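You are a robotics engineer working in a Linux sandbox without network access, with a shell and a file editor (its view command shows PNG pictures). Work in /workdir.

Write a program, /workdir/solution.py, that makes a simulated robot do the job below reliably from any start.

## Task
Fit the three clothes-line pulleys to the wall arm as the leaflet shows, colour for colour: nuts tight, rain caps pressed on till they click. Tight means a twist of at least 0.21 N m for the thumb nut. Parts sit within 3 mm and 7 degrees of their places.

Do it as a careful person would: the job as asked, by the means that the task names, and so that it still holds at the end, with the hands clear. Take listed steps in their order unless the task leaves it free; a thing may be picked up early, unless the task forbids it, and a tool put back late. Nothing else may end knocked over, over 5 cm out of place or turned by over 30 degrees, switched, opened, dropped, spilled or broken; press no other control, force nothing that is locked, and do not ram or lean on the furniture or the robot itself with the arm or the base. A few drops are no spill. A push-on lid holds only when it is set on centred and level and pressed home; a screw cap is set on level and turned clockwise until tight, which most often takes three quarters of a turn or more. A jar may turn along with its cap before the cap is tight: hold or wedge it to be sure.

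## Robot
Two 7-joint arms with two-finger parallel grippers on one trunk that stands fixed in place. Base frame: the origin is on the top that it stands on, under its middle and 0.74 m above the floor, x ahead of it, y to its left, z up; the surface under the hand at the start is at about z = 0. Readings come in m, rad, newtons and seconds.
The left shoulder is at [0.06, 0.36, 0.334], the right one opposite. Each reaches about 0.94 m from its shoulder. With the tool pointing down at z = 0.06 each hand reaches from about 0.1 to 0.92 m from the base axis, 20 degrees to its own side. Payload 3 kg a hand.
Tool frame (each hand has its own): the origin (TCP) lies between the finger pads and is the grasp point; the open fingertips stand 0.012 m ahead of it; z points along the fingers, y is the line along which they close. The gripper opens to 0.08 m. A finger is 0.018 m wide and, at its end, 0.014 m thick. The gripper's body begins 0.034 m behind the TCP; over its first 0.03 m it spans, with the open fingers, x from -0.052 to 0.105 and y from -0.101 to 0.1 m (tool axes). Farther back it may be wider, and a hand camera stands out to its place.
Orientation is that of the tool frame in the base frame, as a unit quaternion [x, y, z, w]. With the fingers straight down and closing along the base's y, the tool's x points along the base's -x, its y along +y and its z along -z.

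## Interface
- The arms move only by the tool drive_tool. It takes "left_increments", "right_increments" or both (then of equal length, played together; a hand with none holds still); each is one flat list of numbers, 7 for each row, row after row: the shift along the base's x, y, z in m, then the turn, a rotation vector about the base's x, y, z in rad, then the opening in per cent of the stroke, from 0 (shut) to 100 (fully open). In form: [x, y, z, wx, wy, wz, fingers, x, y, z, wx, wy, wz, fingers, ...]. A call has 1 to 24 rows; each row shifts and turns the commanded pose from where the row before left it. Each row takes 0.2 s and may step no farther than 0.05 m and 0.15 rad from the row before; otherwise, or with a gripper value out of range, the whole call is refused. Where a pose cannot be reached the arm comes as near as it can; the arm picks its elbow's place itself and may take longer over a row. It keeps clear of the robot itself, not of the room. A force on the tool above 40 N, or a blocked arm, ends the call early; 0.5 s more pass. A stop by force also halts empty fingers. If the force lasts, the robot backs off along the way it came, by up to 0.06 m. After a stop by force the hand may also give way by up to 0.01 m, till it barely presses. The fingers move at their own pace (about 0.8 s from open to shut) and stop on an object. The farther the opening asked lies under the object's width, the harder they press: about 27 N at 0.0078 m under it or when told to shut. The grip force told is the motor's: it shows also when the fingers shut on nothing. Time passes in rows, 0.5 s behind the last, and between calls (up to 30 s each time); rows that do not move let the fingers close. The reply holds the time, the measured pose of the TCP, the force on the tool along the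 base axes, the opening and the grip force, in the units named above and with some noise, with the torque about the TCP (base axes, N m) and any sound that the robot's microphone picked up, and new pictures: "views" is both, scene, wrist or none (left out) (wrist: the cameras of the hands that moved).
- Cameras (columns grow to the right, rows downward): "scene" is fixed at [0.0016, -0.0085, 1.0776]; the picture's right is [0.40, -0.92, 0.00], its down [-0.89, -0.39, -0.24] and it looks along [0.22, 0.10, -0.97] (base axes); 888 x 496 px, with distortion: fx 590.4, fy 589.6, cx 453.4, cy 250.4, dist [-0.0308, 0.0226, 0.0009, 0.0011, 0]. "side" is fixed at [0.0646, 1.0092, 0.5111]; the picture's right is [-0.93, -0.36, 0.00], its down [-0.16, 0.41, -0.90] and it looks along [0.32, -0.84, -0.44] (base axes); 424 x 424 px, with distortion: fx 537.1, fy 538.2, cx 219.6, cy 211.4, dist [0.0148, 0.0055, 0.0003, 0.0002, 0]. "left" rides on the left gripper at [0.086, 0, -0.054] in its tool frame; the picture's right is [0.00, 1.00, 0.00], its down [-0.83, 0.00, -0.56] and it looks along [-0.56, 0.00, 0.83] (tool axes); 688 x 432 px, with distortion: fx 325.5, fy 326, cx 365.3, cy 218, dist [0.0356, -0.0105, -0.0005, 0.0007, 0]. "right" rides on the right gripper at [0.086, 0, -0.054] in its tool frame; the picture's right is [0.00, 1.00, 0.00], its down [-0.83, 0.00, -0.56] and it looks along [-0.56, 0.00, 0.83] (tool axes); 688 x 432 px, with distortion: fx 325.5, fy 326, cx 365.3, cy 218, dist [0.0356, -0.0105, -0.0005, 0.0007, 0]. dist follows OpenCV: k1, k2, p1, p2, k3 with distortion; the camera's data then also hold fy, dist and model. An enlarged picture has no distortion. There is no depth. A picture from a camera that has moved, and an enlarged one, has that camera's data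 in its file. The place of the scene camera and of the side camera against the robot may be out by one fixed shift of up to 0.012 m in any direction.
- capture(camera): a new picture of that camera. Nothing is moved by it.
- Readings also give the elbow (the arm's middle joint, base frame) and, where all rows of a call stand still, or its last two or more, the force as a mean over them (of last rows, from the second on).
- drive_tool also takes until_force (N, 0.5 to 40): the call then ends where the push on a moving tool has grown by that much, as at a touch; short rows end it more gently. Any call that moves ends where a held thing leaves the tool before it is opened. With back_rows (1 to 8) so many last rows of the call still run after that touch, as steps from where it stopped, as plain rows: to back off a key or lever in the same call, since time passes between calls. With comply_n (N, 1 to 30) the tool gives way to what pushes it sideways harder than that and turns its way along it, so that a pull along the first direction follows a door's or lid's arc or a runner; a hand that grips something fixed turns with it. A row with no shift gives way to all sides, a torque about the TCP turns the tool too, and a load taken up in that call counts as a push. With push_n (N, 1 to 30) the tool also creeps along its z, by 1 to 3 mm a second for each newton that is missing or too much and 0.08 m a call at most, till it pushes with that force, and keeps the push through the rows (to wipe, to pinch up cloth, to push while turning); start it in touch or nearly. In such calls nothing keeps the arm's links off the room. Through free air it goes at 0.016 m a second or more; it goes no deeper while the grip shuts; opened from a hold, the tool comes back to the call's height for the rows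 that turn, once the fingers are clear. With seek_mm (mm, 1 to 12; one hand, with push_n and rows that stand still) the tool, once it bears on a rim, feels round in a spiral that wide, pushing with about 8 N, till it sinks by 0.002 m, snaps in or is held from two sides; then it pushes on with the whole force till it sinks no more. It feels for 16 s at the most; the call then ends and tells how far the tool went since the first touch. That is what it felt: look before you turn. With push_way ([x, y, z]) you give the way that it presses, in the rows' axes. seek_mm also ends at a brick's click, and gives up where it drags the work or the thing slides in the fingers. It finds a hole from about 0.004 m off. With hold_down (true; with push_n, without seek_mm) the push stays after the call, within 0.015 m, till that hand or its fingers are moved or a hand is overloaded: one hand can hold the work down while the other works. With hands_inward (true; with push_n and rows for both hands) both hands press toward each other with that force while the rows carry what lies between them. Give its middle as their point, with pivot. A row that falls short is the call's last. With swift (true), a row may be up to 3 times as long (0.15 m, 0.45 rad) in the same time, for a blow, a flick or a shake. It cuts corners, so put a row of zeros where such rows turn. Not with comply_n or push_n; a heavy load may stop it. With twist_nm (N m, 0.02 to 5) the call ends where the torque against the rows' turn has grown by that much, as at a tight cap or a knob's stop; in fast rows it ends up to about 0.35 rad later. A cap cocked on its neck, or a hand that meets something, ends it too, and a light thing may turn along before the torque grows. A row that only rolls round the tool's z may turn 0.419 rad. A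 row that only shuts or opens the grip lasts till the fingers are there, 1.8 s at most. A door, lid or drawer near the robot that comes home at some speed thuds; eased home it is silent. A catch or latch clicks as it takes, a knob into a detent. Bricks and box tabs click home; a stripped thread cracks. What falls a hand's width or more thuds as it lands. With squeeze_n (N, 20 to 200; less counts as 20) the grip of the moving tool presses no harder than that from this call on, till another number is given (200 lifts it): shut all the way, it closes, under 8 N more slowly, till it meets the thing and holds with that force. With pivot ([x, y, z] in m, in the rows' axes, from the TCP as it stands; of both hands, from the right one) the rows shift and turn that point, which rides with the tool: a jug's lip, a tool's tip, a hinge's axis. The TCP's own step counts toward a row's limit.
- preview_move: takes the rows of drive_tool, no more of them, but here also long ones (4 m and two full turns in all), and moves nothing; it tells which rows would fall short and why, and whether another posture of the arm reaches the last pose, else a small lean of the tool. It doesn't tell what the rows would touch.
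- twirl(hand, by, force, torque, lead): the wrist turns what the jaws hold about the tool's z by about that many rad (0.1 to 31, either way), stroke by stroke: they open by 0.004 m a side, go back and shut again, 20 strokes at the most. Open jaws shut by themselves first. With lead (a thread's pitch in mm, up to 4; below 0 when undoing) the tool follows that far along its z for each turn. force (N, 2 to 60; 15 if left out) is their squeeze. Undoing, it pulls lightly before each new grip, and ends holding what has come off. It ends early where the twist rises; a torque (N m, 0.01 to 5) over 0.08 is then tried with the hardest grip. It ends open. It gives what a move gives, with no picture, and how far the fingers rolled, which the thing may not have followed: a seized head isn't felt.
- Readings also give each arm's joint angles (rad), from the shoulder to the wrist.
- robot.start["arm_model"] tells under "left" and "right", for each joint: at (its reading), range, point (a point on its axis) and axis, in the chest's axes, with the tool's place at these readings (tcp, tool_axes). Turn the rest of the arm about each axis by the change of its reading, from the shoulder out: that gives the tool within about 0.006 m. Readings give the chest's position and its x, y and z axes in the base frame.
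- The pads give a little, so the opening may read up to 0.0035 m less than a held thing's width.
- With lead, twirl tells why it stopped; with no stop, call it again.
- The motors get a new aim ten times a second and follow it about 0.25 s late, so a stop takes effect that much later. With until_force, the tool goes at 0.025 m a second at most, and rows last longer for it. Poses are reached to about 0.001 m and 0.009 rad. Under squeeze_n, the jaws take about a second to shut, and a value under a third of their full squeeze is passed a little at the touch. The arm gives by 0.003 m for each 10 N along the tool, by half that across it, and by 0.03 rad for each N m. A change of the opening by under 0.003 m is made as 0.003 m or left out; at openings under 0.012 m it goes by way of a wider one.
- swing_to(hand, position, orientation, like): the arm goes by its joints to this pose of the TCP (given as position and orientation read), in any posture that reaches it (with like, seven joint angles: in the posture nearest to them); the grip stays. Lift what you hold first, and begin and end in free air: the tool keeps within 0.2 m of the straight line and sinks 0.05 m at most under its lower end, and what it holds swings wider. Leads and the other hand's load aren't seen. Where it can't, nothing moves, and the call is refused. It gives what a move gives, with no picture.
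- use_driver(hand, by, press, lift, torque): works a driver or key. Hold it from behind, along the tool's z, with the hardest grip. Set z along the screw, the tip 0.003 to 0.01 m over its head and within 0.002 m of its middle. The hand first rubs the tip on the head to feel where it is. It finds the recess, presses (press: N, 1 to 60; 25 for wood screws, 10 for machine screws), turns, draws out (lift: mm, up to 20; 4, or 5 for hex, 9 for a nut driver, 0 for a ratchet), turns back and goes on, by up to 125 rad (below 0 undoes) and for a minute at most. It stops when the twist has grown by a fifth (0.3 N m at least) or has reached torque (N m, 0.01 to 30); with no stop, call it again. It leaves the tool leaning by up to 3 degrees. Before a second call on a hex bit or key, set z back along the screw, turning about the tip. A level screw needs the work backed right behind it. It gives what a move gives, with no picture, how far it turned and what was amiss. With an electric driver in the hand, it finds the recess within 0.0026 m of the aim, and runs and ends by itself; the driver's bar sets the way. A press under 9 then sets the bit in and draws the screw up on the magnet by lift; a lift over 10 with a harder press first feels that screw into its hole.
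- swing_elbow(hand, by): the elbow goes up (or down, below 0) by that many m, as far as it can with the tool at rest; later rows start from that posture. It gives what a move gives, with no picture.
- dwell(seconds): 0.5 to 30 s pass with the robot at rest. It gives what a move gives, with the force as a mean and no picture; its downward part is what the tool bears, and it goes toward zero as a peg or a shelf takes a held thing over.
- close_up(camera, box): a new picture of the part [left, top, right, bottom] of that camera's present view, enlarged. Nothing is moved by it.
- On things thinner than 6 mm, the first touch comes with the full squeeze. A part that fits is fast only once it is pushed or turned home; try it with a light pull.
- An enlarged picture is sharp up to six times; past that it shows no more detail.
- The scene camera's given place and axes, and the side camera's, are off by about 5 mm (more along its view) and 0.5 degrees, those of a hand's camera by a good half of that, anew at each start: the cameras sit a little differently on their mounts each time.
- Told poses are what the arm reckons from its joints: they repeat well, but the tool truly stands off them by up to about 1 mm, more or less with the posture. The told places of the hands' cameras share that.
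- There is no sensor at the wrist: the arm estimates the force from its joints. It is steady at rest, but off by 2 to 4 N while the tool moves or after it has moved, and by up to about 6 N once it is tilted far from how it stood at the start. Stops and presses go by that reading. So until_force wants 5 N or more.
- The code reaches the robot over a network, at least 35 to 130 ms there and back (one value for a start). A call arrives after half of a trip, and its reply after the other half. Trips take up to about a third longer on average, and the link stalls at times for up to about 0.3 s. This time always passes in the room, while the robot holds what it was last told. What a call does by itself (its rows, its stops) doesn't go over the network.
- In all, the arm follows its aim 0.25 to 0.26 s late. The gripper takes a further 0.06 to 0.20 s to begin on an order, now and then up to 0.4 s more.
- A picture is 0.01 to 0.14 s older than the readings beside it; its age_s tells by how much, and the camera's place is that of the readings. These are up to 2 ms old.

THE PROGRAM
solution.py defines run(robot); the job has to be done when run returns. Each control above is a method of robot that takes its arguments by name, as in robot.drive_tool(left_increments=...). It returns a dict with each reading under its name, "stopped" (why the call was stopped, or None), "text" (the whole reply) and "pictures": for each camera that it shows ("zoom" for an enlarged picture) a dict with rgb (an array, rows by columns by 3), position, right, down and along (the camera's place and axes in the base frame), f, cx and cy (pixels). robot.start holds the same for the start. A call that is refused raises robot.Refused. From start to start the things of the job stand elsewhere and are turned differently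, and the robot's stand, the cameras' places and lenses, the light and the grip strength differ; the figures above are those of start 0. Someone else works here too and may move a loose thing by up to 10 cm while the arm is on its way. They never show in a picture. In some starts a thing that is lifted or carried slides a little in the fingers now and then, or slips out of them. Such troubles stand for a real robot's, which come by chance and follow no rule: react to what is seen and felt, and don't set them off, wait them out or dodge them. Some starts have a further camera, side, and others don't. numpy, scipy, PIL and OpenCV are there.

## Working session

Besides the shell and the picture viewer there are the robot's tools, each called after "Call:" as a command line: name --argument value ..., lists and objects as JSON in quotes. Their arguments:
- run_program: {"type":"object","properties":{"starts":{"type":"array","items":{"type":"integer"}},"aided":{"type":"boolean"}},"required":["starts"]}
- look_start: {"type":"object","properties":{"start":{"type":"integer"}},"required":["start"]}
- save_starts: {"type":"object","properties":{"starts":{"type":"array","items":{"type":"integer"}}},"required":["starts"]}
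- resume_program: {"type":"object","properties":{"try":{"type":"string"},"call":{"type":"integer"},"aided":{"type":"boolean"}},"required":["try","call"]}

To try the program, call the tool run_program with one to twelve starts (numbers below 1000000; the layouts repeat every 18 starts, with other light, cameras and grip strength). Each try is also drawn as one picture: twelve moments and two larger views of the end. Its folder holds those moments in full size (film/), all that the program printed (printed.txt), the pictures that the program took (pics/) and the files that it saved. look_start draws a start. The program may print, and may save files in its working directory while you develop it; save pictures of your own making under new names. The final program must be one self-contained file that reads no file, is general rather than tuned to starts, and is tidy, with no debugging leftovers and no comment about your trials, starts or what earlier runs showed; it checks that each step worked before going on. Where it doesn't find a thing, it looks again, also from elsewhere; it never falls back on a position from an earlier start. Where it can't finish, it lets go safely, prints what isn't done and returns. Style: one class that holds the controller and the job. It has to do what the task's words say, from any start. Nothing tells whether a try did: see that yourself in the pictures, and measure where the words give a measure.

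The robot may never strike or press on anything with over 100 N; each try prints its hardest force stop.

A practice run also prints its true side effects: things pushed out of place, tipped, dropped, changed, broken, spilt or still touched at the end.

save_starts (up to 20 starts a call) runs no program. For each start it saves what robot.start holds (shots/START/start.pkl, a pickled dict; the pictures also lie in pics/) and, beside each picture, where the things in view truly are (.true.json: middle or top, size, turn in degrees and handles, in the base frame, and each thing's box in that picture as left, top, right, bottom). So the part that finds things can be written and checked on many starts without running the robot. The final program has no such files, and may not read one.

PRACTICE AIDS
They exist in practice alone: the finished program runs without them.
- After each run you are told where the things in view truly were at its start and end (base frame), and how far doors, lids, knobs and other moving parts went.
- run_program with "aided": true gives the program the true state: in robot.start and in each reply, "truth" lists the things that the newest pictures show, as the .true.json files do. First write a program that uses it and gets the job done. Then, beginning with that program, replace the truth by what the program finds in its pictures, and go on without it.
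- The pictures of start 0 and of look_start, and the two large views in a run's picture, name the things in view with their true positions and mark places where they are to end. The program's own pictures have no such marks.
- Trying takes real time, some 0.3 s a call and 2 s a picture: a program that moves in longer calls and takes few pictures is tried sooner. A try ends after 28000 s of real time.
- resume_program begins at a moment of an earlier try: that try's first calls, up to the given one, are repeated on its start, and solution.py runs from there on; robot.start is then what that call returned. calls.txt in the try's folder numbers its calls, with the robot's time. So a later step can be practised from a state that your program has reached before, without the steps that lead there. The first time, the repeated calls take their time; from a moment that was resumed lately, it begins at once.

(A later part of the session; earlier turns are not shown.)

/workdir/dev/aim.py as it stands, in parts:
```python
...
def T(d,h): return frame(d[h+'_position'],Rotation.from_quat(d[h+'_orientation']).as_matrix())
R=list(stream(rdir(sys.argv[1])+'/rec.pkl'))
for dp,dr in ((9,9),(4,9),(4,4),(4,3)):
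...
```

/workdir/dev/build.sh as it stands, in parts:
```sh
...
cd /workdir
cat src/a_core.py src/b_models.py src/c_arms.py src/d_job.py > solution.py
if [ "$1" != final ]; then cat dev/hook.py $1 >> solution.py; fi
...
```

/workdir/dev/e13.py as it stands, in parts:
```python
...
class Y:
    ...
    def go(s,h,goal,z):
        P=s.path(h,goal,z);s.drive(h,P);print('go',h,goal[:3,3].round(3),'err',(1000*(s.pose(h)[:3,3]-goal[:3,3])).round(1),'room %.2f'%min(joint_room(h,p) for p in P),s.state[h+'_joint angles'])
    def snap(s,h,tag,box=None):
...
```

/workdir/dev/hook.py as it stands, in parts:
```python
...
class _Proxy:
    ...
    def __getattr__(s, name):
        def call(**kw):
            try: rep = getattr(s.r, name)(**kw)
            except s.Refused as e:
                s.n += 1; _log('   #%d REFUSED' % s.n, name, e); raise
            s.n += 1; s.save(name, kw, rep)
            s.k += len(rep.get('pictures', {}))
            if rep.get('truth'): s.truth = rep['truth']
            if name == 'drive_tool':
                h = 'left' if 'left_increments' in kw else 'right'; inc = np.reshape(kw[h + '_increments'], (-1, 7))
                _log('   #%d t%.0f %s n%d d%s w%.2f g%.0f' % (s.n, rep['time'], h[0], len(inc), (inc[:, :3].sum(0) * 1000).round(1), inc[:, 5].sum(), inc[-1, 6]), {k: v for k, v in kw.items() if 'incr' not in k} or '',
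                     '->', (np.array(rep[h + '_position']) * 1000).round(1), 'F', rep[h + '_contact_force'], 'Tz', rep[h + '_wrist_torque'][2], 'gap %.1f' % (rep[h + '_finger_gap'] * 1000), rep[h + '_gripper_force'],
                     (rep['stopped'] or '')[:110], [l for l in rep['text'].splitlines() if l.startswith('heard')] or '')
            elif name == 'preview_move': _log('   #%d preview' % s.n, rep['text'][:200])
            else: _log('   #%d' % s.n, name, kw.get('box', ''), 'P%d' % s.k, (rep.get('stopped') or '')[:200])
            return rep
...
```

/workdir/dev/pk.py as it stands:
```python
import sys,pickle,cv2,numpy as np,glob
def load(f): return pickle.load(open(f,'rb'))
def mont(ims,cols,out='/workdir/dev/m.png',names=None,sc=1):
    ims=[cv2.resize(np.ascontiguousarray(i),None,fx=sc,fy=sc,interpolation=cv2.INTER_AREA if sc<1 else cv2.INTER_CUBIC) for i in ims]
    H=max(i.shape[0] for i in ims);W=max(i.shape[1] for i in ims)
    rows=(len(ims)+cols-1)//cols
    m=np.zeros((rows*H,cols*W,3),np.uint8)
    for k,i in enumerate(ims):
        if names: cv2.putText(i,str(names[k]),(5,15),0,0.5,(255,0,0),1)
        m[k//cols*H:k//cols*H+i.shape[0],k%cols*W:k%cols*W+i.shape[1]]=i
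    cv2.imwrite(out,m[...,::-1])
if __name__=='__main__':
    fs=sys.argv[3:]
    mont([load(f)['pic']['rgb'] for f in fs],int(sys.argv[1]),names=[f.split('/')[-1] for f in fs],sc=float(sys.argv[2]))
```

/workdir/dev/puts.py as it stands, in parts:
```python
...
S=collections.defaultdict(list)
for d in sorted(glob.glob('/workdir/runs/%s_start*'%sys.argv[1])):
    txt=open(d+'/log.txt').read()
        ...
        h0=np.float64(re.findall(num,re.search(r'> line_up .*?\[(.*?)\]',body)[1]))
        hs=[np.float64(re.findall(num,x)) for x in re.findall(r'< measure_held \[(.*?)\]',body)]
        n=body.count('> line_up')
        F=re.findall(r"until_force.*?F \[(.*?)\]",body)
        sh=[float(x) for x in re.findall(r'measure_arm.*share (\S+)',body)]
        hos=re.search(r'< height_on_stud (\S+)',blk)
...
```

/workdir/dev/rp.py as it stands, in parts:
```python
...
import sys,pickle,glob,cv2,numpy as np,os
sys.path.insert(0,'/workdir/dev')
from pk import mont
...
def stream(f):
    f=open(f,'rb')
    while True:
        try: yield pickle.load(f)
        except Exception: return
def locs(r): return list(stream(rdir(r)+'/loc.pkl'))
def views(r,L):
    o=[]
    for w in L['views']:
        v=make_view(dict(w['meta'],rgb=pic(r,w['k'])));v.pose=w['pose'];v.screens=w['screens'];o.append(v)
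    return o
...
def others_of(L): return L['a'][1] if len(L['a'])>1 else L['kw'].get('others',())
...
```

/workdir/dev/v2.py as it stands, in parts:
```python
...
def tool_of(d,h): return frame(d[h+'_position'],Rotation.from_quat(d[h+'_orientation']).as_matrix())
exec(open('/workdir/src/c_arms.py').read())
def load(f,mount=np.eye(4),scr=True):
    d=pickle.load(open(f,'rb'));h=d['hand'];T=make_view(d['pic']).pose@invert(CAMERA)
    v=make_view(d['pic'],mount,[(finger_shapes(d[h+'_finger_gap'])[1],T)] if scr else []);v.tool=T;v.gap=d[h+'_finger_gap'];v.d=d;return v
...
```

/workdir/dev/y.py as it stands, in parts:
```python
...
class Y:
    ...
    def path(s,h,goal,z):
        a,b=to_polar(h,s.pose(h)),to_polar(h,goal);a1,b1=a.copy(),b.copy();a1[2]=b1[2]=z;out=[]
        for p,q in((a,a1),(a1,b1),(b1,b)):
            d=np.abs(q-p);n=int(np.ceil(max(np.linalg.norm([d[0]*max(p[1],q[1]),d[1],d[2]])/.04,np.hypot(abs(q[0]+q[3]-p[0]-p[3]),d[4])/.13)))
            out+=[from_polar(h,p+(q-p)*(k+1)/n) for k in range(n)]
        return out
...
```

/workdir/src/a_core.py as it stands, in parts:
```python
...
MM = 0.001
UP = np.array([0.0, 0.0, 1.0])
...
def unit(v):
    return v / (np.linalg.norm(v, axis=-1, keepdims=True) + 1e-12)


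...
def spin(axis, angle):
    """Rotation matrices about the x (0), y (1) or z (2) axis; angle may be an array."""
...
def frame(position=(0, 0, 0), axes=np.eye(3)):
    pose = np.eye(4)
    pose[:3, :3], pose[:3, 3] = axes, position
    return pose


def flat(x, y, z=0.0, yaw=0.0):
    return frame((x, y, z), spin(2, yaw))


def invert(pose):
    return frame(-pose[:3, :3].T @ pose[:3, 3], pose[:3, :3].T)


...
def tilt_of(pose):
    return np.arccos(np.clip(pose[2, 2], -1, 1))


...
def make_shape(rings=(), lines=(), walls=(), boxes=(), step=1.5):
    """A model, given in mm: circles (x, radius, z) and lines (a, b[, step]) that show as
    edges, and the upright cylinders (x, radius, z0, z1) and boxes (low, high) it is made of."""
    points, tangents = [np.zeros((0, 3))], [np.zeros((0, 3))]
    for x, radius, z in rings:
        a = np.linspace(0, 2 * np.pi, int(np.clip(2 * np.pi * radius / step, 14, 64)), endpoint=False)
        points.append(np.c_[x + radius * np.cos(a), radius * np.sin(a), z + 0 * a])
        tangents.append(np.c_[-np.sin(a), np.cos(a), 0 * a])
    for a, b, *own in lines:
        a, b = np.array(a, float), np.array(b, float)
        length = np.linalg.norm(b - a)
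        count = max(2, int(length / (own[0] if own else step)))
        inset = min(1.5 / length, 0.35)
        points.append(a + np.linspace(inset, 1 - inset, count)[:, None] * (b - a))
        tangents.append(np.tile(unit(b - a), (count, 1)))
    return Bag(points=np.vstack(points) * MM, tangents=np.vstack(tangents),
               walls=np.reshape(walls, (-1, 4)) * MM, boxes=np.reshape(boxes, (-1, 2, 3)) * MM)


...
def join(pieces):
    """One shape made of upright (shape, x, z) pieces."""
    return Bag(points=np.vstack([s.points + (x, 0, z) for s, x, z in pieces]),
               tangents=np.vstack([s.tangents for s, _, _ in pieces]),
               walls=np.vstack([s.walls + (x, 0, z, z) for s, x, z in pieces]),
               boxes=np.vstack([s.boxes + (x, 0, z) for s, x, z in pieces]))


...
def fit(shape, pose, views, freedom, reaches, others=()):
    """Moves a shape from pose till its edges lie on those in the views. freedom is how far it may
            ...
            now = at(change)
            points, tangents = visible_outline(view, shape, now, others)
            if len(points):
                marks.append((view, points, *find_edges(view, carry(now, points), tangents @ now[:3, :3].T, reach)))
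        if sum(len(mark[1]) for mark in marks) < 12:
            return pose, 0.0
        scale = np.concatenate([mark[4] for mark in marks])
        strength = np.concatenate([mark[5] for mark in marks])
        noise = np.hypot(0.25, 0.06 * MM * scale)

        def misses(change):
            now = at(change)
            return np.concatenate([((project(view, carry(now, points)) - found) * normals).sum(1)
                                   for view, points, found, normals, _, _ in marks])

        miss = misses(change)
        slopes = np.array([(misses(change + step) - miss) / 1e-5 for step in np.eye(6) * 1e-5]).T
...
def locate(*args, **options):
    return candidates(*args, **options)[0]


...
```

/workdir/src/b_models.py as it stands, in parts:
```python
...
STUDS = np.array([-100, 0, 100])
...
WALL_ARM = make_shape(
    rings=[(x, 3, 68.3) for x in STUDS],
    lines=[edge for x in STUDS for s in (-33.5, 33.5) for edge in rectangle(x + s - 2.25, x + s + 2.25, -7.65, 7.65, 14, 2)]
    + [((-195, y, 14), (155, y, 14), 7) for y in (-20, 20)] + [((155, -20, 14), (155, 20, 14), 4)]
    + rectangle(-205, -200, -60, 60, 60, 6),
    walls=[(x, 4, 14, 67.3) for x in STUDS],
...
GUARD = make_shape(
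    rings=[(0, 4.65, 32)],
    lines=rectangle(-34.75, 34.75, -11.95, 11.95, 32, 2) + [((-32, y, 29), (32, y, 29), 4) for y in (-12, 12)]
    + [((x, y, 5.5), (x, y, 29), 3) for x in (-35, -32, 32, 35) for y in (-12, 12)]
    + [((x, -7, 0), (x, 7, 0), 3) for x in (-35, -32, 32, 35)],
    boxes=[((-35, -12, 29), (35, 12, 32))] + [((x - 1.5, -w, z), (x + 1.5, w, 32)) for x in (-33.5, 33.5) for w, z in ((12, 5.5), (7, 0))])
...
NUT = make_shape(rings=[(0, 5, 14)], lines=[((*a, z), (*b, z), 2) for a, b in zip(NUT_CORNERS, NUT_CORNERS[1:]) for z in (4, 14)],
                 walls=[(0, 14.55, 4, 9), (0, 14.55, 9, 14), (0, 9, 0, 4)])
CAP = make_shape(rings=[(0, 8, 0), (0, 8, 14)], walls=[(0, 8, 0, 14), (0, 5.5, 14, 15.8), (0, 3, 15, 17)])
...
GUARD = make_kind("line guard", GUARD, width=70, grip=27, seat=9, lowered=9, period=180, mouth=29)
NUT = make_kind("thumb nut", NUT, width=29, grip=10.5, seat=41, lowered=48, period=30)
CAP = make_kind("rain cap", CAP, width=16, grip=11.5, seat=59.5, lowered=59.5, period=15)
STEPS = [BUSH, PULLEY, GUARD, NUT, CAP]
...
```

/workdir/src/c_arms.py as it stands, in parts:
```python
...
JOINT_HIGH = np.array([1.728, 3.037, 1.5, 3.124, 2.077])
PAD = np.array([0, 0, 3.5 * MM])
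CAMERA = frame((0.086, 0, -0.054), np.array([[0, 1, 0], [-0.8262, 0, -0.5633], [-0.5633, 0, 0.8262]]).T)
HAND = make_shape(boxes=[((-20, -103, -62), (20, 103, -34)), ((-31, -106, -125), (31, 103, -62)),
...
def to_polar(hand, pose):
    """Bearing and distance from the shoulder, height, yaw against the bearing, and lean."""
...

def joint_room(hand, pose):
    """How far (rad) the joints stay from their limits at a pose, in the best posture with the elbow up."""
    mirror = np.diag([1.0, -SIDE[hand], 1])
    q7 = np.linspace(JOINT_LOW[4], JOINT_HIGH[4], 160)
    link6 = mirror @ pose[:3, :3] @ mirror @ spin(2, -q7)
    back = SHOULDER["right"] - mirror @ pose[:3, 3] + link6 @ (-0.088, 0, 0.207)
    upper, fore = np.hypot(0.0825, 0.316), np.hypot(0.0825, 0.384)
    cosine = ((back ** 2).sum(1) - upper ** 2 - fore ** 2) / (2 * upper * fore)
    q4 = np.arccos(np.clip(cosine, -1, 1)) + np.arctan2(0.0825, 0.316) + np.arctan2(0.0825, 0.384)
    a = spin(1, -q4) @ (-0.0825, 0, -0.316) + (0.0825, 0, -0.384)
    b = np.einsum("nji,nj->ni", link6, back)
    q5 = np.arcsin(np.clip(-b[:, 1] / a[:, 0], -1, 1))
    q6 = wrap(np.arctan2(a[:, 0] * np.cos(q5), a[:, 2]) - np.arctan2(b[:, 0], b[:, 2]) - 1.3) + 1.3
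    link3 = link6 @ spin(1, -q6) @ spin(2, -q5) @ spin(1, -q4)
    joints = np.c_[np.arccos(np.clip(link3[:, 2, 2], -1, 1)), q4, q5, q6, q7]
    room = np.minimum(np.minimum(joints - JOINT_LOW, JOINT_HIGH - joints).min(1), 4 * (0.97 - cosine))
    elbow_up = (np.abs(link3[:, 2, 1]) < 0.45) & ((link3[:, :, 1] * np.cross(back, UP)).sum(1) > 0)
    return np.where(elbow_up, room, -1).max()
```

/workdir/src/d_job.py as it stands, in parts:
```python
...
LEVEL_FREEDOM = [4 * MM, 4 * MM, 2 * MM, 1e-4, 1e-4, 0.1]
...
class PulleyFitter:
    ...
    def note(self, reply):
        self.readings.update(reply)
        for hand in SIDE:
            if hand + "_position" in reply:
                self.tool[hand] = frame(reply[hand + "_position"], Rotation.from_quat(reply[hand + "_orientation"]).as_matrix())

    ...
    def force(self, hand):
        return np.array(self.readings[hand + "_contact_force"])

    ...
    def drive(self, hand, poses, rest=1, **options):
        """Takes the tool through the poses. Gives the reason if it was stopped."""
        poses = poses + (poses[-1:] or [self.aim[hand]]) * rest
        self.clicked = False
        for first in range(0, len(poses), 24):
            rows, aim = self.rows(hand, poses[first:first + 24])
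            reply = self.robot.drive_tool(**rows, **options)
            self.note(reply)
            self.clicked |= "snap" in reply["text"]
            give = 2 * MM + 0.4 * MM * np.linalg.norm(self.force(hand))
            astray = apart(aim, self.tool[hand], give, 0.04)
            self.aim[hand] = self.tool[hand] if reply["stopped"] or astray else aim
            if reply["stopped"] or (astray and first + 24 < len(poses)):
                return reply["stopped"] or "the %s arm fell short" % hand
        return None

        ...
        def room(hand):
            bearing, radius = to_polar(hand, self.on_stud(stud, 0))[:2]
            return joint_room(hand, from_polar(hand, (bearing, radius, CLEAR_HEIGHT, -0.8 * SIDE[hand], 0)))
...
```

```bash
cd /workdir; cat > dev/ins.py <<'E'
"""every insertion attempt: offset of the part from the stud by several estimators, and the outcome"""
import sys;sys.path.insert(0,'/workdir/dev')
from rp import *
out=[]
for d in sorted(glob.glob('/workdir/runs/%s_start*'%sys.argv[1])):
    rec={n:(name,kw,r) for n,name,kw,r in stream(d+'/rec.pkl')};L=locs(d)
    for i,l in enumerate(L):
        if l['who']!='measure_arm' or L[i-1]['who']!='measure_held': continue
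        n=l['n']
        if n+2 not in rec or rec[n+2][0]!='drive_tool' or 'until_force' not in rec[n+2][1]: continue
        shape,part=others_of(l)[0];kind=[k for k in STEPS if len(k.shape.points)==len(shape.points)][0]
        hand='left' if 'left_increments' in rec[n+2][1] else 'right'
        T=lambda r:frame(r[hand+'_position'],Rotation.from_quat(r[hand+'_orientation']).as_matrix())
        v=views(d,l);tool=v[1].screens[0][1];held=invert(tool)@part
        m=n+2
        while 'until_force' in rec[m+1][1] and rec[m+1][1]['until_force']==9: m+=1
        out.append(dict(run=d[-2:],kind=STEPS.index(kind),hand=hand,l=l,lh=L[i-2:i],d=d,held=held,tool=tool,before=T(rec[n+1][2]),after=T(rec[m][2]),F=rec[m][2][hand+'_contact_force']))
pickle.dump(out,open('/tmp/ins.pkl','wb'));print(len(out))
E
python3 dev/ins.py 027; cat > /tmp/a.py <<'E'
import sys;sys.path.insert(0,'/workdir/dev')
from rp import *
A=pickle.load(open('/tmp/ins.pkl','rb'))
for a in A:
    kind=STEPS[a['kind']]
    if kind not in (NUT,): continue
    l=a['l'];v=views(a['d'],l);arm=l['r'][0];part=a['after']@a['held']
    j=np.argmin([np.linalg.norm((arm@flat(x*MM,0))[:2,3]-part[:2,3]) for x in STUDS]);place=arm@flat(STUDS[j]*MM,0)
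    stud=make_shape(rings=[(0,3,68.3)],walls=[(0,4,43,67.3)],step=.8)
    s,sh=fit(stud,place,v[1:],[2*MM,2*MM,1e-5,1e-5,1e-5,1e-5],(.8*MM,.5*MM,.3*MM),others_of(l))
    x=unit(a['tool'][:3,0]*(1,1,0));y=np.cross(UP,x);R=np.array([x,y])
    b=a['before']@a['held']
    print(a['run'],j,'lean %3d'%np.degrees(to_polar(a['hand'],a['tool'])[4]),'OK  ' if part[2,3]<0.064 else 'MISS','foot %.1f'%(part[2,3]*1e3),'armz %.1f'%(arm[2,3]*1e3),'before-asm',R@(b-place)[:3,3]*1e3,'after-asm',R@(part-place)[:3,3]*1e3,'stud-asm',R@(s-place)[:3,3]*1e3,'%.2f'%sh,'tilt %.1f'%np.degrees(tilt_of(part)))
E
python3 /tmp/a.py
```

```text
153
36 0 lean   0 OK   foot 47.0 armz -1.4 before-asm [0.56 0.19] after-asm [0.68 0.16] stud-asm [-0.12 -0.13] 0.78 tilt 3.9
36 1 lean   0 OK   foot 47.0 armz -1.3 before-asm [0.37 0.01] after-asm [0.09 0.33] stud-asm [-0.17 -0.01] 0.96 tilt 3.9
36 2 lean  20 OK   foot 47.3 armz -1.4 before-asm [-0.11  0.05] after-asm [0.04 0.11] stud-asm [1.14 0.2 ] 0.15 tilt 3.8
37 0 lean   0 OK   foot 47.5 armz -1.0 before-asm [0.27 0.29] after-asm [0.57 0.15] stud-asm [ 0.26 -0.03] 0.93 tilt 3.9
37 1 lean   0 MISS foot 66.0 armz -0.9 before-asm [-0.08  0.19] after-asm [-0.98 -0.07] stud-asm [-0.57 -0.5 ] 0.96 tilt 3.8
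37 1 lean   0 MISS foot 66.9 armz -1.1 before-asm [0.27 0.81] after-asm [-0.03  0.6 ] stud-asm [-0.46 -0.48] 0.96 tilt 4.7
37 1 lean   0 MISS foot 67.0 armz -1.0 before-asm [ 1.04 -0.26] after-asm [0.73 0.04] stud-asm [-0.49 -0.53] 0.96 tilt 5.4
37 1 lean   0 MISS foot 65.0 armz -0.6 before-asm [-1.88  0.07] after-asm [-1.89 -0.26] stud-asm [-0.43 -0.51] 0.96 tilt 6.1
37 2 lean  19 MISS foot 67.1 armz 0.4 before-asm [-0.   0.3] after-asm [0.29 0.8 ] stud-asm [ 0.36 -0.49] 0.12 tilt 3.8
37 2 lean  19 MISS foot 65.8 armz 0.2 before-asm [-1.65 -0.08] after-asm [-1.55 -0.18] stud-asm [ 0.39 -0.5 ] 0.11 tilt 4.7
38 0 lean   0 MISS foot 65.8 armz -1.5 before-asm [0.  0.3] after-asm [-0.   0.2] stud-asm [0.16 0.12] 0.96 tilt 3.8
38 0 lean   0 MISS foot 66.9 armz -1.5 before-asm [-1.4  -0.18] after-asm [-1.07  0.09] stud-asm [0.02 0.15] 0.96 tilt 4.7
38 0 lean   0 OK   foot 47.7 armz -1.8 before-asm [ 0.71 -0.12] after-asm [ 0.39 -0.55] stud-asm [0.03 0.07] 0.58 tilt 5.4
38 1 lean   0 MISS foot 66.1 armz -1.2 before-asm [-0.43 -0.51] after-asm [-0.32 -0.21] stud-asm [ 0.41 -0.02] 0.96 tilt 3.9
38 1 lean   0 OK   foot 47.7 armz 0.5 before-asm [-1.26 -0.09] after-asm [-1.34 -0.21] stud-asm [0.46 0.11] 0.90 tilt 4.7
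38 2 lean  20 OK   foot 47.5 armz -0.2 before-asm [0.43 0.08] after-asm [-0.04  0.06] stud-asm [ 0.72 -0.05] 0.03 tilt 3.9
40 0 lean   0 OK   foot 48.1 armz -0.7 before-asm [ 0.05 -0.57] after-asm [ 0.48 -0.4 ] stud-asm [-0.53 -0.  ] 0.55 tilt 3.9
40 1 lean  20 MISS foot 66.4 armz -1.2 before-asm [-0.46  0.05] after-asm [-0.76 -0.04] stud-asm [0.74 0.02] 0.16 tilt 3.8
40 1 lean  20 MISS foot 66.6 armz -1.3 before-asm [-0.35 -0.13] after-asm [-0.35 -0.03] stud-asm [0.92 0.02] 0.15 tilt 4.7
40 1 lean  19 OK   foot 48.3 armz -1.4 before-asm [0.48 0.08] after-asm [ 0.48 -0.32] stud-asm [0.89 0.04] 0.47 tilt 5.4
40 2 lean  39 MISS foot 66.9 armz -0.7 before-asm [-0.01  1.02] after-asm [0.07 0.67] stud-asm [0. 0.] 0.00 tilt 3.9
40 2 lean  39 MISS foot 66.6 armz -0.6 before-asm [-0.94 -0.35] after-asm [-0.9  -0.21] stud-asm [0. 0.] 0.00 tilt 4.7
40 2 lean  39 OK   foot 48.6 armz -0.6 before-asm [1.23 0.77] after-asm [ 0.58 -0.14] stud-asm [0. 0.] 0.00 tilt 5.4
41 0 lean   0 OK   foot 47.8 armz -1.0 before-asm [ 0.16 -0.71] after-asm [-0.16 -0.18] stud-asm [-0.4   0.09] 0.69 tilt 3.8
41 1 lean  10 OK   foot 47.4 armz -1.2 before-asm [ 0.45 -0.43] after-asm [ 0.35 -0.03] stud-asm [-0.07  0.23] 0.69 tilt 3.8
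45 0 lean   0 OK   foot 47.8 armz -1.8 before-asm [ 0.17 -0.41] after-asm [-0.39  0.19] stud-asm [-0.13  0.18] 0.48 tilt 3.8
45 1 lean   0 MISS foot 65.9 armz -0.4 before-asm [ 0.13 -0.29] after-asm [-0.2   0.42] stud-asm [-0.12  0.05] 0.74 tilt 3.8
45 1 lean  20 OK   foot 62.2 armz 0.2 before-asm [ 0.85 -0.57] after-asm [-0.35 -0.28] stud-asm [-0.01  0.41] 0.00 tilt 3.8
46 0 lean   0 MISS foot 66.2 armz -0.4 before-asm [-0.05  0.59] after-asm [-0.25  0.09] stud-asm [ 0.33 -0.54] 0.62 tilt 3.9
46 0 lean   0 MISS foot 66.2 armz -0.1 before-asm [-0.59  0.63] after-asm [-0.78  0.02] stud-asm [ 0.6  -0.19] 0.89 tilt 4.7
46 0 lean   0 OK   foot 48.1 armz -0.4 before-asm [1.52 0.4 ] after-asm [1.51 0.26] stud-asm [ 0.7  -0.18] 0.87 tilt 5.5
46 1 lean  30 OK   foot 48.4 armz 0.1 before-asm [0.07 0.01] after-asm [-0.23 -0.1 ] stud-asm [0. 0.] 0.00 tilt 3.8
46 2 lean  45 OK   foot 47.8 armz 0.3 before-asm [ 0.34 -0.3 ] after-asm [-0.3  -0.21] stud-asm [0. 0.] 0.00 tilt 3.9
47 0 lean   0 OK   foot 47.3 armz -1.5 before-asm [-0.05 -0.59] after-asm [ 0.33 -0.71] stud-asm [0.51 0.28] 0.77 tilt 3.9
47 1 lean  19 MISS foot 65.5 armz -0.5 before-asm [-0.27  0.4 ] after-asm [-0.06  0.3 ] stud-asm [0.44 0.01] 0.88 tilt 3.9
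47 1 lean  19 MISS foot 65.9 armz -0.8 before-asm [-1.45 -0.14] after-asm [-1.15  0.27] stud-asm [0.57 0.01] 0.86 tilt 4.7
47 1 lean  19 OK   foot 47.5 armz -0.9 before-asm [ 0.81 -0.55] after-asm [ 0.83 -0.28] stud-asm [1.51 0.03] 0.42 tilt 5.4
47 2 lean  35 OK   foot 47.9 armz -0.7 before-asm [-0.57 -0.28] after-asm [-0.44 -0.71] stud-asm [0. 0.] 0.00 tilt 3.8
```

```bash
cd /workdir; cat > /tmp/q.py <<'E'
import sys;sys.path.insert(0,'/workdir/dev')
from rp import *
import inspect
src=open('/workdir/src/c_arms.py').read();src=src[src.index('def joint_room'):].replace('def joint_room','def jr2').replace('return np.where(elbow_up, room, -1).max()','i=np.where(elbow_up,room,-1).argmax();k=np.where(elbow_up,np.abs(link3[:,2,1]),9).argmin();return room[i],joints[i],link3[i,2,1],room[k],joints[k]');exec(src)
R=[]
for d in sorted(glob.glob('/workdir/runs/027_start*')):
    for n,name,kw,r in stream(d+'/rec.pkl'):
        if name!='drive_tool': continue
        h='left' if 'left_increments' in kw else 'right';q=np.array(r[h+'_joint angles']);T=frame(r[h+'_position'],Rotation.from_quat(r[h+'_orientation']).as_matrix())
        if d[-2:] in('49','50') and n>95: continue
        R.append((d[-2:],n,h[0],q,jr2(h,T),to_polar(h,T)*[57.3,1e3,1e3,57.3,57.3]))
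Q=np.array([r[3] for r in R]);print(np.percentile(Q,[0,1,50,99,100],axis=0))
seen=set()
for r in R:
    if (abs(r[3][4])>1.0 or r[3][5]<-.1) and (r[0],r[1]//10) not in seen:
        seen.add((r[0],r[1]//10));print(*r[:3],r[3][3:],'best %.2f'%r[4][0],r[4][1][2:4],'%.2f'%r[4][2],'up %.2f'%r[4][3],r[4][4][2:4],r[5].round())
E
python3 /tmp/q.py | head -40
```

```text
[[-1.26 -0.81 -1.31  1.22 -1.17 -0.58 -3.43]
 [-0.3  -0.36 -0.9   1.6  -1.07  0.02 -3.19]
 [ 0.55  0.42  0.24  2.34 -0.18  0.68 -0.03]
 [ 1.82  1.07  1.02  2.91  0.97  1.59  1.91]
 [ 2.23  1.2   1.19  3.    2.87  1.97  2.02]]
36 323 r [ 1.98 -1.02  0.84 -2.78] best 0.72 [-0.73  0.68] 0.42 up 0.25 [-0.01  0.53] [ 61. 592.  65. 195.   0.]
36 331 r [ 1.98 -1.03  0.85 -2.77] best 0.72 [-0.73  0.67] 0.41 up 0.25 [-0.01  0.53] [ 61. 591.  63. 195.   0.]
36 340 r [ 1.97 -1.05  0.85 -2.76] best 0.72 [-0.73  0.67] 0.42 up 0.25 [-0.01  0.53] [ 61. 592.  60. 195.   0.]
36 351 r [ 1.97 -1.04  0.84 -2.77] best 0.72 [-0.73  0.66] 0.41 up 0.25 [-0.01  0.52] [ 61. 592.  57. 195.   0.]
36 391 r [ 2.27 -1.05  0.71 -2.7 ] best 0.73 [-0.73  0.53] 0.33 up 0.25 [-0.   0.4] [ 55. 508.  65. 195.  -0.]
36 400 r [ 2.27 -1.06  0.71 -2.69] best 0.72 [-0.78  0.54] 0.36 up 0.25 [0.   0.39] [ 55. 507.  63. 195.  -0.]
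36 411 r [ 2.27 -1.07  0.7  -2.69] best 0.73 [-0.77  0.53] 0.35 up 0.25 [0.   0.38] [ 55. 507.  60. 195.  -0.]
36 420 r [ 2.27 -1.06  0.7  -2.69] best 0.73 [-0.77  0.52] 0.35 up 0.25 [0.01 0.38] [ 55. 508.  58. 194.  -0.]
38 264 r [ 1.67 -1.01  0.99 -2.86] best 0.61 [-0.62  0.79] 0.42 up 0.25 [-0.01  0.68] [ 65. 663.  64. 195.  -0.]
38 272 r [ 1.67 -1.02  0.98 -2.85] best 0.61 [-0.62  0.79] 0.41 up 0.25 [-0.01  0.68] [ 65. 664.  62. 195.  -0.]
38 280 r [ 1.67 -1.03  0.99 -2.85] best 0.61 [-0.62  0.78] 0.41 up 0.25 [-0.    0.68] [ 65. 664.  60. 195.  -0.]
38 331 r [ 2.06 -1.02  0.94 -2.77] best 0.72 [-0.72  0.75] 0.45 up 0.25 [-0.01  0.6 ] [ 61. 575. 115. 195.   0.]
38 341 r [ 2.04 -1.07  0.84 -2.73] best 0.73 [-0.77  0.65] 0.42 up 0.25 [-0.01  0.49] [ 61. 575.  62. 195.   0.]
38 350 r [ 2.04 -1.05  0.82 -2.74] best 0.73 [-0.77  0.65] 0.42 up 0.25 [-0.    0.49] [ 61. 574.  60. 195.   0.]
38 375 r [ 2.03 -1.06  0.83 -2.74] best 0.72 [-0.78  0.65] 0.43 up 0.25 [-0.01  0.49] [ 61. 574.  58. 195.   0.]
38 415 r [ 2.33 -1.02  0.65 -2.71] best 0.67 [-0.78  0.52] 0.35 up 0.25 [-0.01  0.37] [ 55. 490.  64. 195.  -0.]
38 420 r [ 2.33 -1.02  0.66 -2.7 ] best 0.67 [-0.78  0.51] 0.34 up 0.25 [-0.01  0.37] [ 55. 490.  63. 195.  -0.]
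38 431 r [ 2.33 -1.05  0.65 -2.68] best 0.68 [-0.82  0.51] 0.36 up 0.25 [0.   0.35] [ 55. 490.  60. 195.   0.]
38 440 r [ 2.33 -1.07  0.66 -2.67] best 0.68 [-0.82  0.5 ] 0.35 up 0.25 [0.   0.34] [ 55. 490.  58. 195.   0.]
38 457 r [ 2.33 -1.07  0.66 -2.67] best 0.68 [-0.82  0.5 ] 0.35 up 0.25 [0.   0.34] [ 55. 490.  58. 195.   0.]
38 475 r [ 2.33 -1.06  0.66 -2.68] best 0.68 [-0.82  0.51] 0.35 up 0.25 [0.   0.35] [ 55. 490.  58. 195.   0.]
40 449 r [2.67 1.13 0.22 0.32] best 0.36 [1.09 0.2 ] -0.19 up 0.26 [-0.17  0.04] [  6. 364.  19. -66.  -0.]
40 450 r [2.67 1.13 0.22 0.32] best 0.36 [1.09 0.2 ] -0.19 up 0.26 [-0.17  0.04] [  6. 364.  19. -66.  -0.]
40 464 r [2.83 1.   0.81 0.13] best 0.23 [1.18 1.  ] -0.42 up 0.18 [0.79 0.65] [  6. 273.  60. -66.  30.]
41 251 r [ 1.7  -1.02  1.07 -2.62] best 0.83 [-0.58  0.85] 0.41 up 0.50 [-0.04  0.75] [ 70. 662. 115. 182.   0.]
41 261 r [ 1.68 -1.06  1.   -2.84] best 0.61 [-0.62  0.78] 0.41 up 0.25 [-0.01  0.67] [ 70. 661.  63. 195.   0.]
41 270 r [ 1.68 -1.04  0.98 -2.84] best 0.65 [-0.67  0.79] 0.44 up 0.25 [0.   0.67] [ 70. 661.  61. 195.   0.]
41 295 r [ 1.68 -1.06  0.98 -2.83] best 0.65 [-0.68  0.78] 0.44 up 0.25 [-0.    0.65] [ 70. 661.  57. 195.   0.]
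45 395 r [ 2.06 -1.    0.77 -2.76] best 0.75 [-0.75  0.63] 0.40 up 0.25 [0.01 0.48] [ 61. 570.  58. 195.   0.]
45 467 r [ 2.06 -1.01  0.78 -2.75] best 0.75 [-0.75  0.63] 0.40 up 0.25 [0.01 0.48] [ 61. 569.  58. 195.   0.]
45 493 r [ 2.07 -1.01  0.8  -2.75] best 0.76 [-0.74  0.64] 0.40 up 0.29 [-0.04  0.49] [ 61. 568.  66. 194.   0.]
46 80 r [ 2.84 -0.1  -0.26 -0.07] best 0.27 [ 0.88 -0.3 ] 0.23 up 0.20 [-0.12 -0.26] [ 54. 391.  47.   7. -15.]
46 263 r [ 2.09 -1.01  0.92 -2.29] best 0.90 [-0.59  0.69] 0.36 up 0.72 [-0.01  0.59] [ 65. 566. 115. 168.   0.]
46 270 r [ 2.06 -1.12  0.87 -2.71] best 0.74 [-0.76  0.64] 0.41 up 0.25 [-0.    0.48] [ 65. 566.  64. 195.   0.]
46 281 r [ 2.06 -1.07  0.83 -2.73] best 0.72 [-0.78  0.64] 0.42 up -0.07 [-1.57  0.01] [ 65. 566.  61. 195.   0.]
```

```bash
cd /workdir; python3 /tmp/q.py | awk '$1==49||$1==50||$1==53||$1==47' | head -14; cat >> /tmp/q.py <<'E'
print('low q6');seen=set()
for r in R:
    if r[3][5]<.1 and (r[0],r[1]//30) not in seen and r[0] not in('49','50'):
        seen.add((r[0],r[1]//30));print(*r[:3],r[3][3:],'best %.2f'%r[4][0],r[4][1][2:4],r[5].round())
E
python3 /tmp/q.py | sed -n '/low q6/,$p' | head -14
```

```text
47 244 r [ 1.76 -1.09  1.1  -2.57] best 0.86 [-0.63  0.84] 0.44 up -0.07 [1.57 0.  ] [ 70. 646. 115. 182.   0.]
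47 250 r [ 1.75 -1.1   1.   -2.8 ] best 0.65 [-0.66  0.76] 0.43 up 0.25 [-0.01  0.64] [ 70. 645.  65. 195.   0.]
47 262 r [ 1.75 -1.05  0.97 -2.82] best 0.65 [-0.67  0.76] 0.43 up 0.25 [-0.01  0.64] [ 70. 646.  62. 195.  -0.]
47 270 r [ 1.75 -1.04  0.95 -2.83] best 0.65 [-0.67  0.75] 0.42 up 0.25 [-0.01  0.63] [ 70. 646.  59. 195.   0.]
49 79 r [ 2.49  1.4  -0.52 -0.67] best 0.35 [ 0.59 -0.23] -0.25 up 0.12 [ 1.38 -0.4 ] [ 61. 472. 115. -29. -30.]
49 80 r [ 2.41  1.99 -0.56 -0.63] best 0.25 [-0.63  0.09] -0.42 up -0.07 [ 1.57 -0.52] [ 57. 409. 109. -58. -30.]
49 91 r [ 2.27  2.85 -0.57 -2.13] best 0.29 [-1.04  0.66] 0.42 up 0.22 [-0.41  0.39] [ 25. 401. 193. -37. -14.]
50 82 r [ 2.43  1.57 -0.45 -0.71] best 0.42 [ 1.05 -0.16] -0.30 up -0.07 [ 1.57 -0.42] [ 62. 474. 116. -34. -30.]
50 90 r [ 2.35  2.05 -0.58 -0.73] best 0.28 [-0.61  0.13] -0.40 up -0.07 [ 1.57 -0.47] [ 58. 419. 116. -58. -30.]
low q6
36 178 l [ 2.85 -0.19  0.1   0.33] best 0.30 [1.19 0.36] [-35. 350.  48.  11.  -0.]
36 205 r [ 2.79 -0.31  0.09 -0.49] best 0.34 [1.16 0.31] [ 44. 362.  34.  41.  -0.]
36 240 r [ 2.69 -0.24  0.09  0.23] best 0.44 [1.05 0.26] [ 28. 392.  18.  -3.  -0.]
36 308 r [ 2.91 -0.53  0.05  0.06] best 0.22 [-1.23  0.26] [ 37. 319.  42.  18.   0.]
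36 445 r [ 2.75 -0.48  0.06 -0.31] best 0.37 [-1.13  0.23] [ 21. 366.  19.  38.  -0.]
37 313 r [ 2.89 -0.18  0.07  0.24] best 0.26 [1.22 0.33] [ 35. 331.  43.  -6.   0.]
37 516 r [ 2.72  0.    0.07 -0.96] best 0.41 [-1.09  0.25] [ 20. 385.  19.  55.  -0.]
38 314 r [ 2.78 -0.84  0.04  0.69] best 0.31 [1.19 0.15] [ 38. 340.  18.  -3.  -0.]
38 518 r [ 2.91 -0.7   0.07 -0.29] best 0.21 [1.28 0.3 ] [ 29. 314.  44.  46.   0.]
40 37 l [2.81 0.02 0.06 0.85] best 0.34 [1.14 0.26] [ -4. 356.  27.  49.   0.]
40 225 r [ 2.76 -0.1   0.05  0.28] best 0.38 [-1.11  0.23] [ 14. 370.  18. -12.   0.]
41 205 r [ 2.83 -0.5   0.07 -0.14] best 0.30 [1.2  0.28] [ 50. 345.  34.  29.  -0.]
41 239 r [ 2.77 -0.58  0.05  0.65] best 0.35 [-1.14  0.2 ] [ 32. 355.  18. -13.   0.]
```

```bash
cd /workdir; python3 - <<'E'
import re
s=open('src/a_core.py').read()
s=s.replace("""walls=np.reshape(walls, (-1, 4)) * MM, boxes=np.reshape(boxes, (-1, 2, 3)) * MM)""","""walls=np.reshape(walls, (-1, 4)) * MM, boxes=np.reshape(boxes, (-1, 2, 3)) * MM, play=0.06 * MM)""")
s=s.replace('''    """One shape made of upright (shape, x, z) pieces."""''','''    """One shape made of upright (shape, x, z) pieces that sit with a little play."""''')
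s=s.replace("""boxes=np.vstack([s.boxes + (x, 0, z) for s, x, z in pieces]))""","""boxes=np.vstack([s.boxes + (x, 0, z) for s, x, z in pieces]), play=0.2 * MM)""")
s=s.replace("noise = np.hypot(0.25, 0.06 * MM * scale)","noise = np.hypot(0.25, shape.play * scale)")
open('src/a_core.py','w').write(s)
s=open('src/c_arms.py').read()
s=s.replace("CAMERA = frame((0.086, 0, -0.054), np.array([[0, 1, 0], [-0.8262, 0, -0.5633], [-0.5633, 0, 0.8262]]).T)","CAMERA = frame((0.086, 0, -0.054), spin(1, -0.5984) @ spin(2, np.pi / 2))")
s=s.replace("""    return np.where(elbow_up, room, -1).max()""","""    usable = elbow_up & (np.abs(b[:, 1]) < np.abs(a[:, 0]))
    highest = np.where(usable, np.abs(link3[:, 2, 1]), 1).argmin()
    return min(np.where(usable, room, -1).max(), q6[highest] - WRIST_FLIP)""")
s=s.replace("PAD = np","WRIST_FLIP = -0.2  # joint 6; beyond it the wrist may turn over\nPAD = np")
open('src/c_arms.py','w').write(s)
E
cat > /tmp/a.py <<'E'
import sys;sys.path.insert(0,'/workdir/dev')
from rp import *
print(CAMERA)
A=pickle.load(open('/tmp/ins.pkl','rb'));rng=np.random.default_rng(0);S=[]
for a in A:
    kind=STEPS[a['kind']];l=a['l']
    if kind not in (NUT,CAP,GUARD) and rng.random()>.2: continue
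    v=views(a['d'],l);sh=l['shape'];sh.play=.2*MM;o=others_of(l);o[0][0].play=0;part=a['after']@a['held']
    arm,share=locate(sh,l['poses'],v,l['half'],l['step'],LEVEL_FREEDOM,o)
    off=flat(*(rng.choice([-1,1],2)*rng.uniform(0,.06,2)+[0.012,0]),0,rng.normal()*.05) if rng.random()<.5 else flat(rng.uniform(.015,.08),0)
    _,false=locate(sh,[p@off for p in l['poses']],v,l['half'],l['step'],LEVEL_FREEDOM,o)
    body=Bag(walls=sh.walls[3:],boxes=sh.boxes[6:])
    bare,s2=fit(WALL_ARM,arm,v,[.7*MM,.7*MM,.3*MM,1e-4,1e-4,.005],(.7*MM,.4*MM,.3*MM),[*o,(body,arm)])
    j=np.argmin([np.linalg.norm((arm@flat(x*MM,0))[:2,3]-part[:2,3]) for x in STUDS]);P=lambda T:T@flat(STUDS[j]*MM,0)
    x=unit(a['tool'][:3,0]*(1,1,0));y=np.cross(UP,x);R=np.array([x,y]);S.append((l['r'][1],share,false))
    ok=part[2,3]<(0.013 if kind is GUARD else .0645)
    if kind is NUT or (not ok): print(a['run'],kind.name[-3:],j,'%3d'%np.degrees(to_polar(a['hand'],a['tool'])[4]),'OK  ' if ok else 'MISS','%.1f'%(part[2,3]*1e3),'old',R@(part-P(l['r'][0]))[:3,3]*1e3,'asm',R@(part-P(arm))[:3,3]*1e3,'bare',R@(part-P(bare))[:3,3]*1e3,'z %.1f %.2f'%(arm[2,3]*1e3,s2))
print(np.percentile(S,[0,5,50,95,100],axis=0))
E
python3 /tmp/a.py
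```

```text
[[ 0.   -0.83 -0.56  0.09]
 [ 1.    0.    0.    0.  ]
 [ 0.   -0.56  0.83 -0.05]
 [ 0.    0.    0.    1.  ]]
36 nut 0   0 OK   47.0 old [0.68 0.16] asm [0.7  0.12] bare [0.51 0.27] z -1.4 0.67
36 nut 1   0 OK   47.0 old [0.09 0.33] asm [0.29 0.33] bare [0.01 0.31] z -1.5 0.71
36 nut 2  20 OK   47.3 old [0.04 0.11] asm [0.08 0.11] bare [ 0.05 -0.  ] z -1.4 0.65
37 nut 0   0 OK   47.5 old [0.57 0.15] asm [0.59 0.14] bare [0.59 0.14] z -1.0 0.70
37 nut 1   0 MISS 66.0 old [-0.98 -0.07] asm [-0.99 -0.08] bare [-0.54  0.35] z -0.9 0.65
37 nut 1   0 MISS 66.9 old [-0.03  0.6 ] asm [-0.06  0.6 ] bare [0.42 1.02] z -1.0 0.72
37 nut 1   0 MISS 67.0 old [0.73 0.04] asm [0.72 0.04] bare [0.86 0.45] z -1.0 0.55
37 nut 1   0 MISS 65.0 old [-1.89 -0.26] asm [-1.89 -0.26] bare [-1.31  0.15] z -0.6 0.70
37 nut 2  19 MISS 67.1 old [0.29 0.8 ] asm [0.4  0.81] bare [1.28 1.19] z 0.3 0.95
37 nut 2  19 MISS 65.8 old [-1.55 -0.18] asm [-1.5  -0.16] bare [-0.87  0.24] z 0.1 0.95
38 nut 0   0 MISS 65.8 old [-0.   0.2] asm [-0.08  0.2 ] bare [-0.97  0.1 ] z -1.2 0.77
38 nut 0   0 MISS 66.9 old [-1.07  0.09] asm [-1.11  0.08] bare [-2.08 -0.03] z -1.3 0.91
38 nut 0   0 OK   47.7 old [ 0.39 -0.55] asm [ 0.26 -0.51] bare [-0.62 -0.6 ] z -1.5 0.81
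38 nut 1   0 MISS 66.1 old [-0.32 -0.21] asm [-0.35 -0.21] bare [-1.28 -0.2 ] z -1.2 0.77
38 nut 1   0 OK   47.7 old [-1.34 -0.21] asm [-1.21 -0.24] bare [-0.94 -0.37] z 0.3 0.62
38 nut 2  20 OK   47.5 old [-0.04  0.06] asm [0.48 0.05] bare [ 0.5  -0.01] z -0.3 0.86
40 nut 0   0 OK   48.1 old [ 0.48 -0.4 ] asm [ 0.47 -0.43] bare [ 1.15 -0.48] z -0.7 0.78
40 nut 1  20 MISS 66.4 old [-0.76 -0.04] asm [-0.81 -0.03] bare [-1.22 -0.12] z -1.0 0.80
40 nut 1  20 MISS 66.6 old [-0.35 -0.03] asm [-0.37 -0.01] bare [-0.67 -0.14] z -1.1 0.90
40 nut 1  19 OK   48.3 old [ 0.48 -0.32] asm [ 0.36 -0.31] bare [-0.04 -0.42] z -1.0 0.86
40 nut 2  39 MISS 66.9 old [0.07 0.67] asm [0.06 0.66] bare [0.11 0.69] z -1.1 0.77
40 nut 2  39 MISS 66.6 old [-0.9  -0.21] asm [-0.89 -0.23] bare [-0.85 -0.29] z -1.0 0.84
40 nut 2  39 OK   48.6 old [ 0.58 -0.14] asm [ 0.61 -0.15] bare [ 0.75 -0.13] z -0.8 0.79
41 nut 0   0 OK   47.8 old [-0.16 -0.18] asm [-0.25 -0.1 ] bare [-0.52 -0.25] z -0.8 0.49
41 nut 1  10 OK   47.4 old [ 0.35 -0.03] asm [ 0.33 -0.05] bare [ 0.19 -0.11] z -1.2 0.86
43 ard 0   0 MISS 37.7 old [-0.11 -0.1 ] asm [-0.23 -0.09] bare [-0.79 -0.18] z -1.7 0.82
45 nut 0   0 OK   47.8 old [-0.39  0.19] asm [-0.4   0.18] bare [-0.52  0.08] z -1.8 0.56
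45 nut 1   0 MISS 65.9 old [-0.2   0.42] asm [-0.17  0.46] bare [-0.32  0.4 ] z -0.5 0.56
45 nut 1  20 OK   62.2 old [-0.35 -0.28] asm [-0.32 -0.29] bare [-0.74 -0.4 ] z 0.0 0.49
46 ard 0   0 MISS 13.1 old [ 0.52 -0.3 ] asm [ 0.26 -0.45] bare [ 0.03 -0.43] z -0.7 0.80
46 nut 0   0 MISS 66.2 old [-0.25  0.09] asm [-0.24  0.11] bare [-0.68  0.61] z -0.4 0.66
46 nut 0   0 MISS 66.2 old [-0.78  0.02] asm [-0.72 -0.01] bare [-1.3   0.22] z -0.3 0.70
46 nut 0   0 OK   48.1 old [1.51 0.26] asm [1.36 0.22] bare [0.61 0.48] z -0.4 0.80
46 nut 1  30 OK   48.4 old [-0.23 -0.1 ] asm [-0.24 -0.18] bare [-0.18 -0.48] z 0.1 0.50
46 nut 2  45 OK   47.8 old [-0.3  -0.21] asm [-0.29 -0.15] bare [-0.56  0.13] z 0.5 0.74
46 cap 0   0 MISS 66.6 old [-0.03  0.35] asm [-0.05  0.34] bare [-0.73  0.33] z -0.1 0.65
46 cap 0   0 MISS 68.3 old [-1.99 -0.54] asm [-2.71 -0.56] bare [-3.43 -0.4 ] z -0.5 0.73
46 cap 2  49 MISS 66.6 old [-0.31 -0.52] asm [-0.21  0.35] bare [-0.46  0.28] z -1.0 0.74
46 cap 2  50 MISS 68.6 old [-0.8   0.17] asm [-0.88  0.9 ] bare [-1.16  1.03] z -1.0 0.59
47 nut 0   0 OK   47.3 old [ 0.33 -0.71] asm [ 0.4  -0.82] bare [-0.3  -0.99] z -1.6 0.65
47 nut 1  19 MISS 65.5 old [-0.06  0.3 ] asm [0.01 0.3 ] bare [0.13 0.33] z -0.5 0.57
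47 nut 1  19 MISS 65.9 old [-1.15  0.27] asm [-1.14  0.25] bare [-1.19  0.24] z -0.7 0.74
47 nut 1  19 OK   47.5 old [ 0.83 -0.28] asm [ 0.81 -0.29] bare [ 0.84 -0.29] z -0.8 0.50
47 nut 2  35 OK   47.9 old [-0.44 -0.71] asm [-0.44 -0.71] bare [-0.39 -0.75] z -0.8 0.94
[[0.37 0.54 0.  ]
 [0.4  0.62 0.05]
 [0.5  0.77 0.16]
 [0.66 0.87 0.32]
 [0.68 0.96 0.61]]
```

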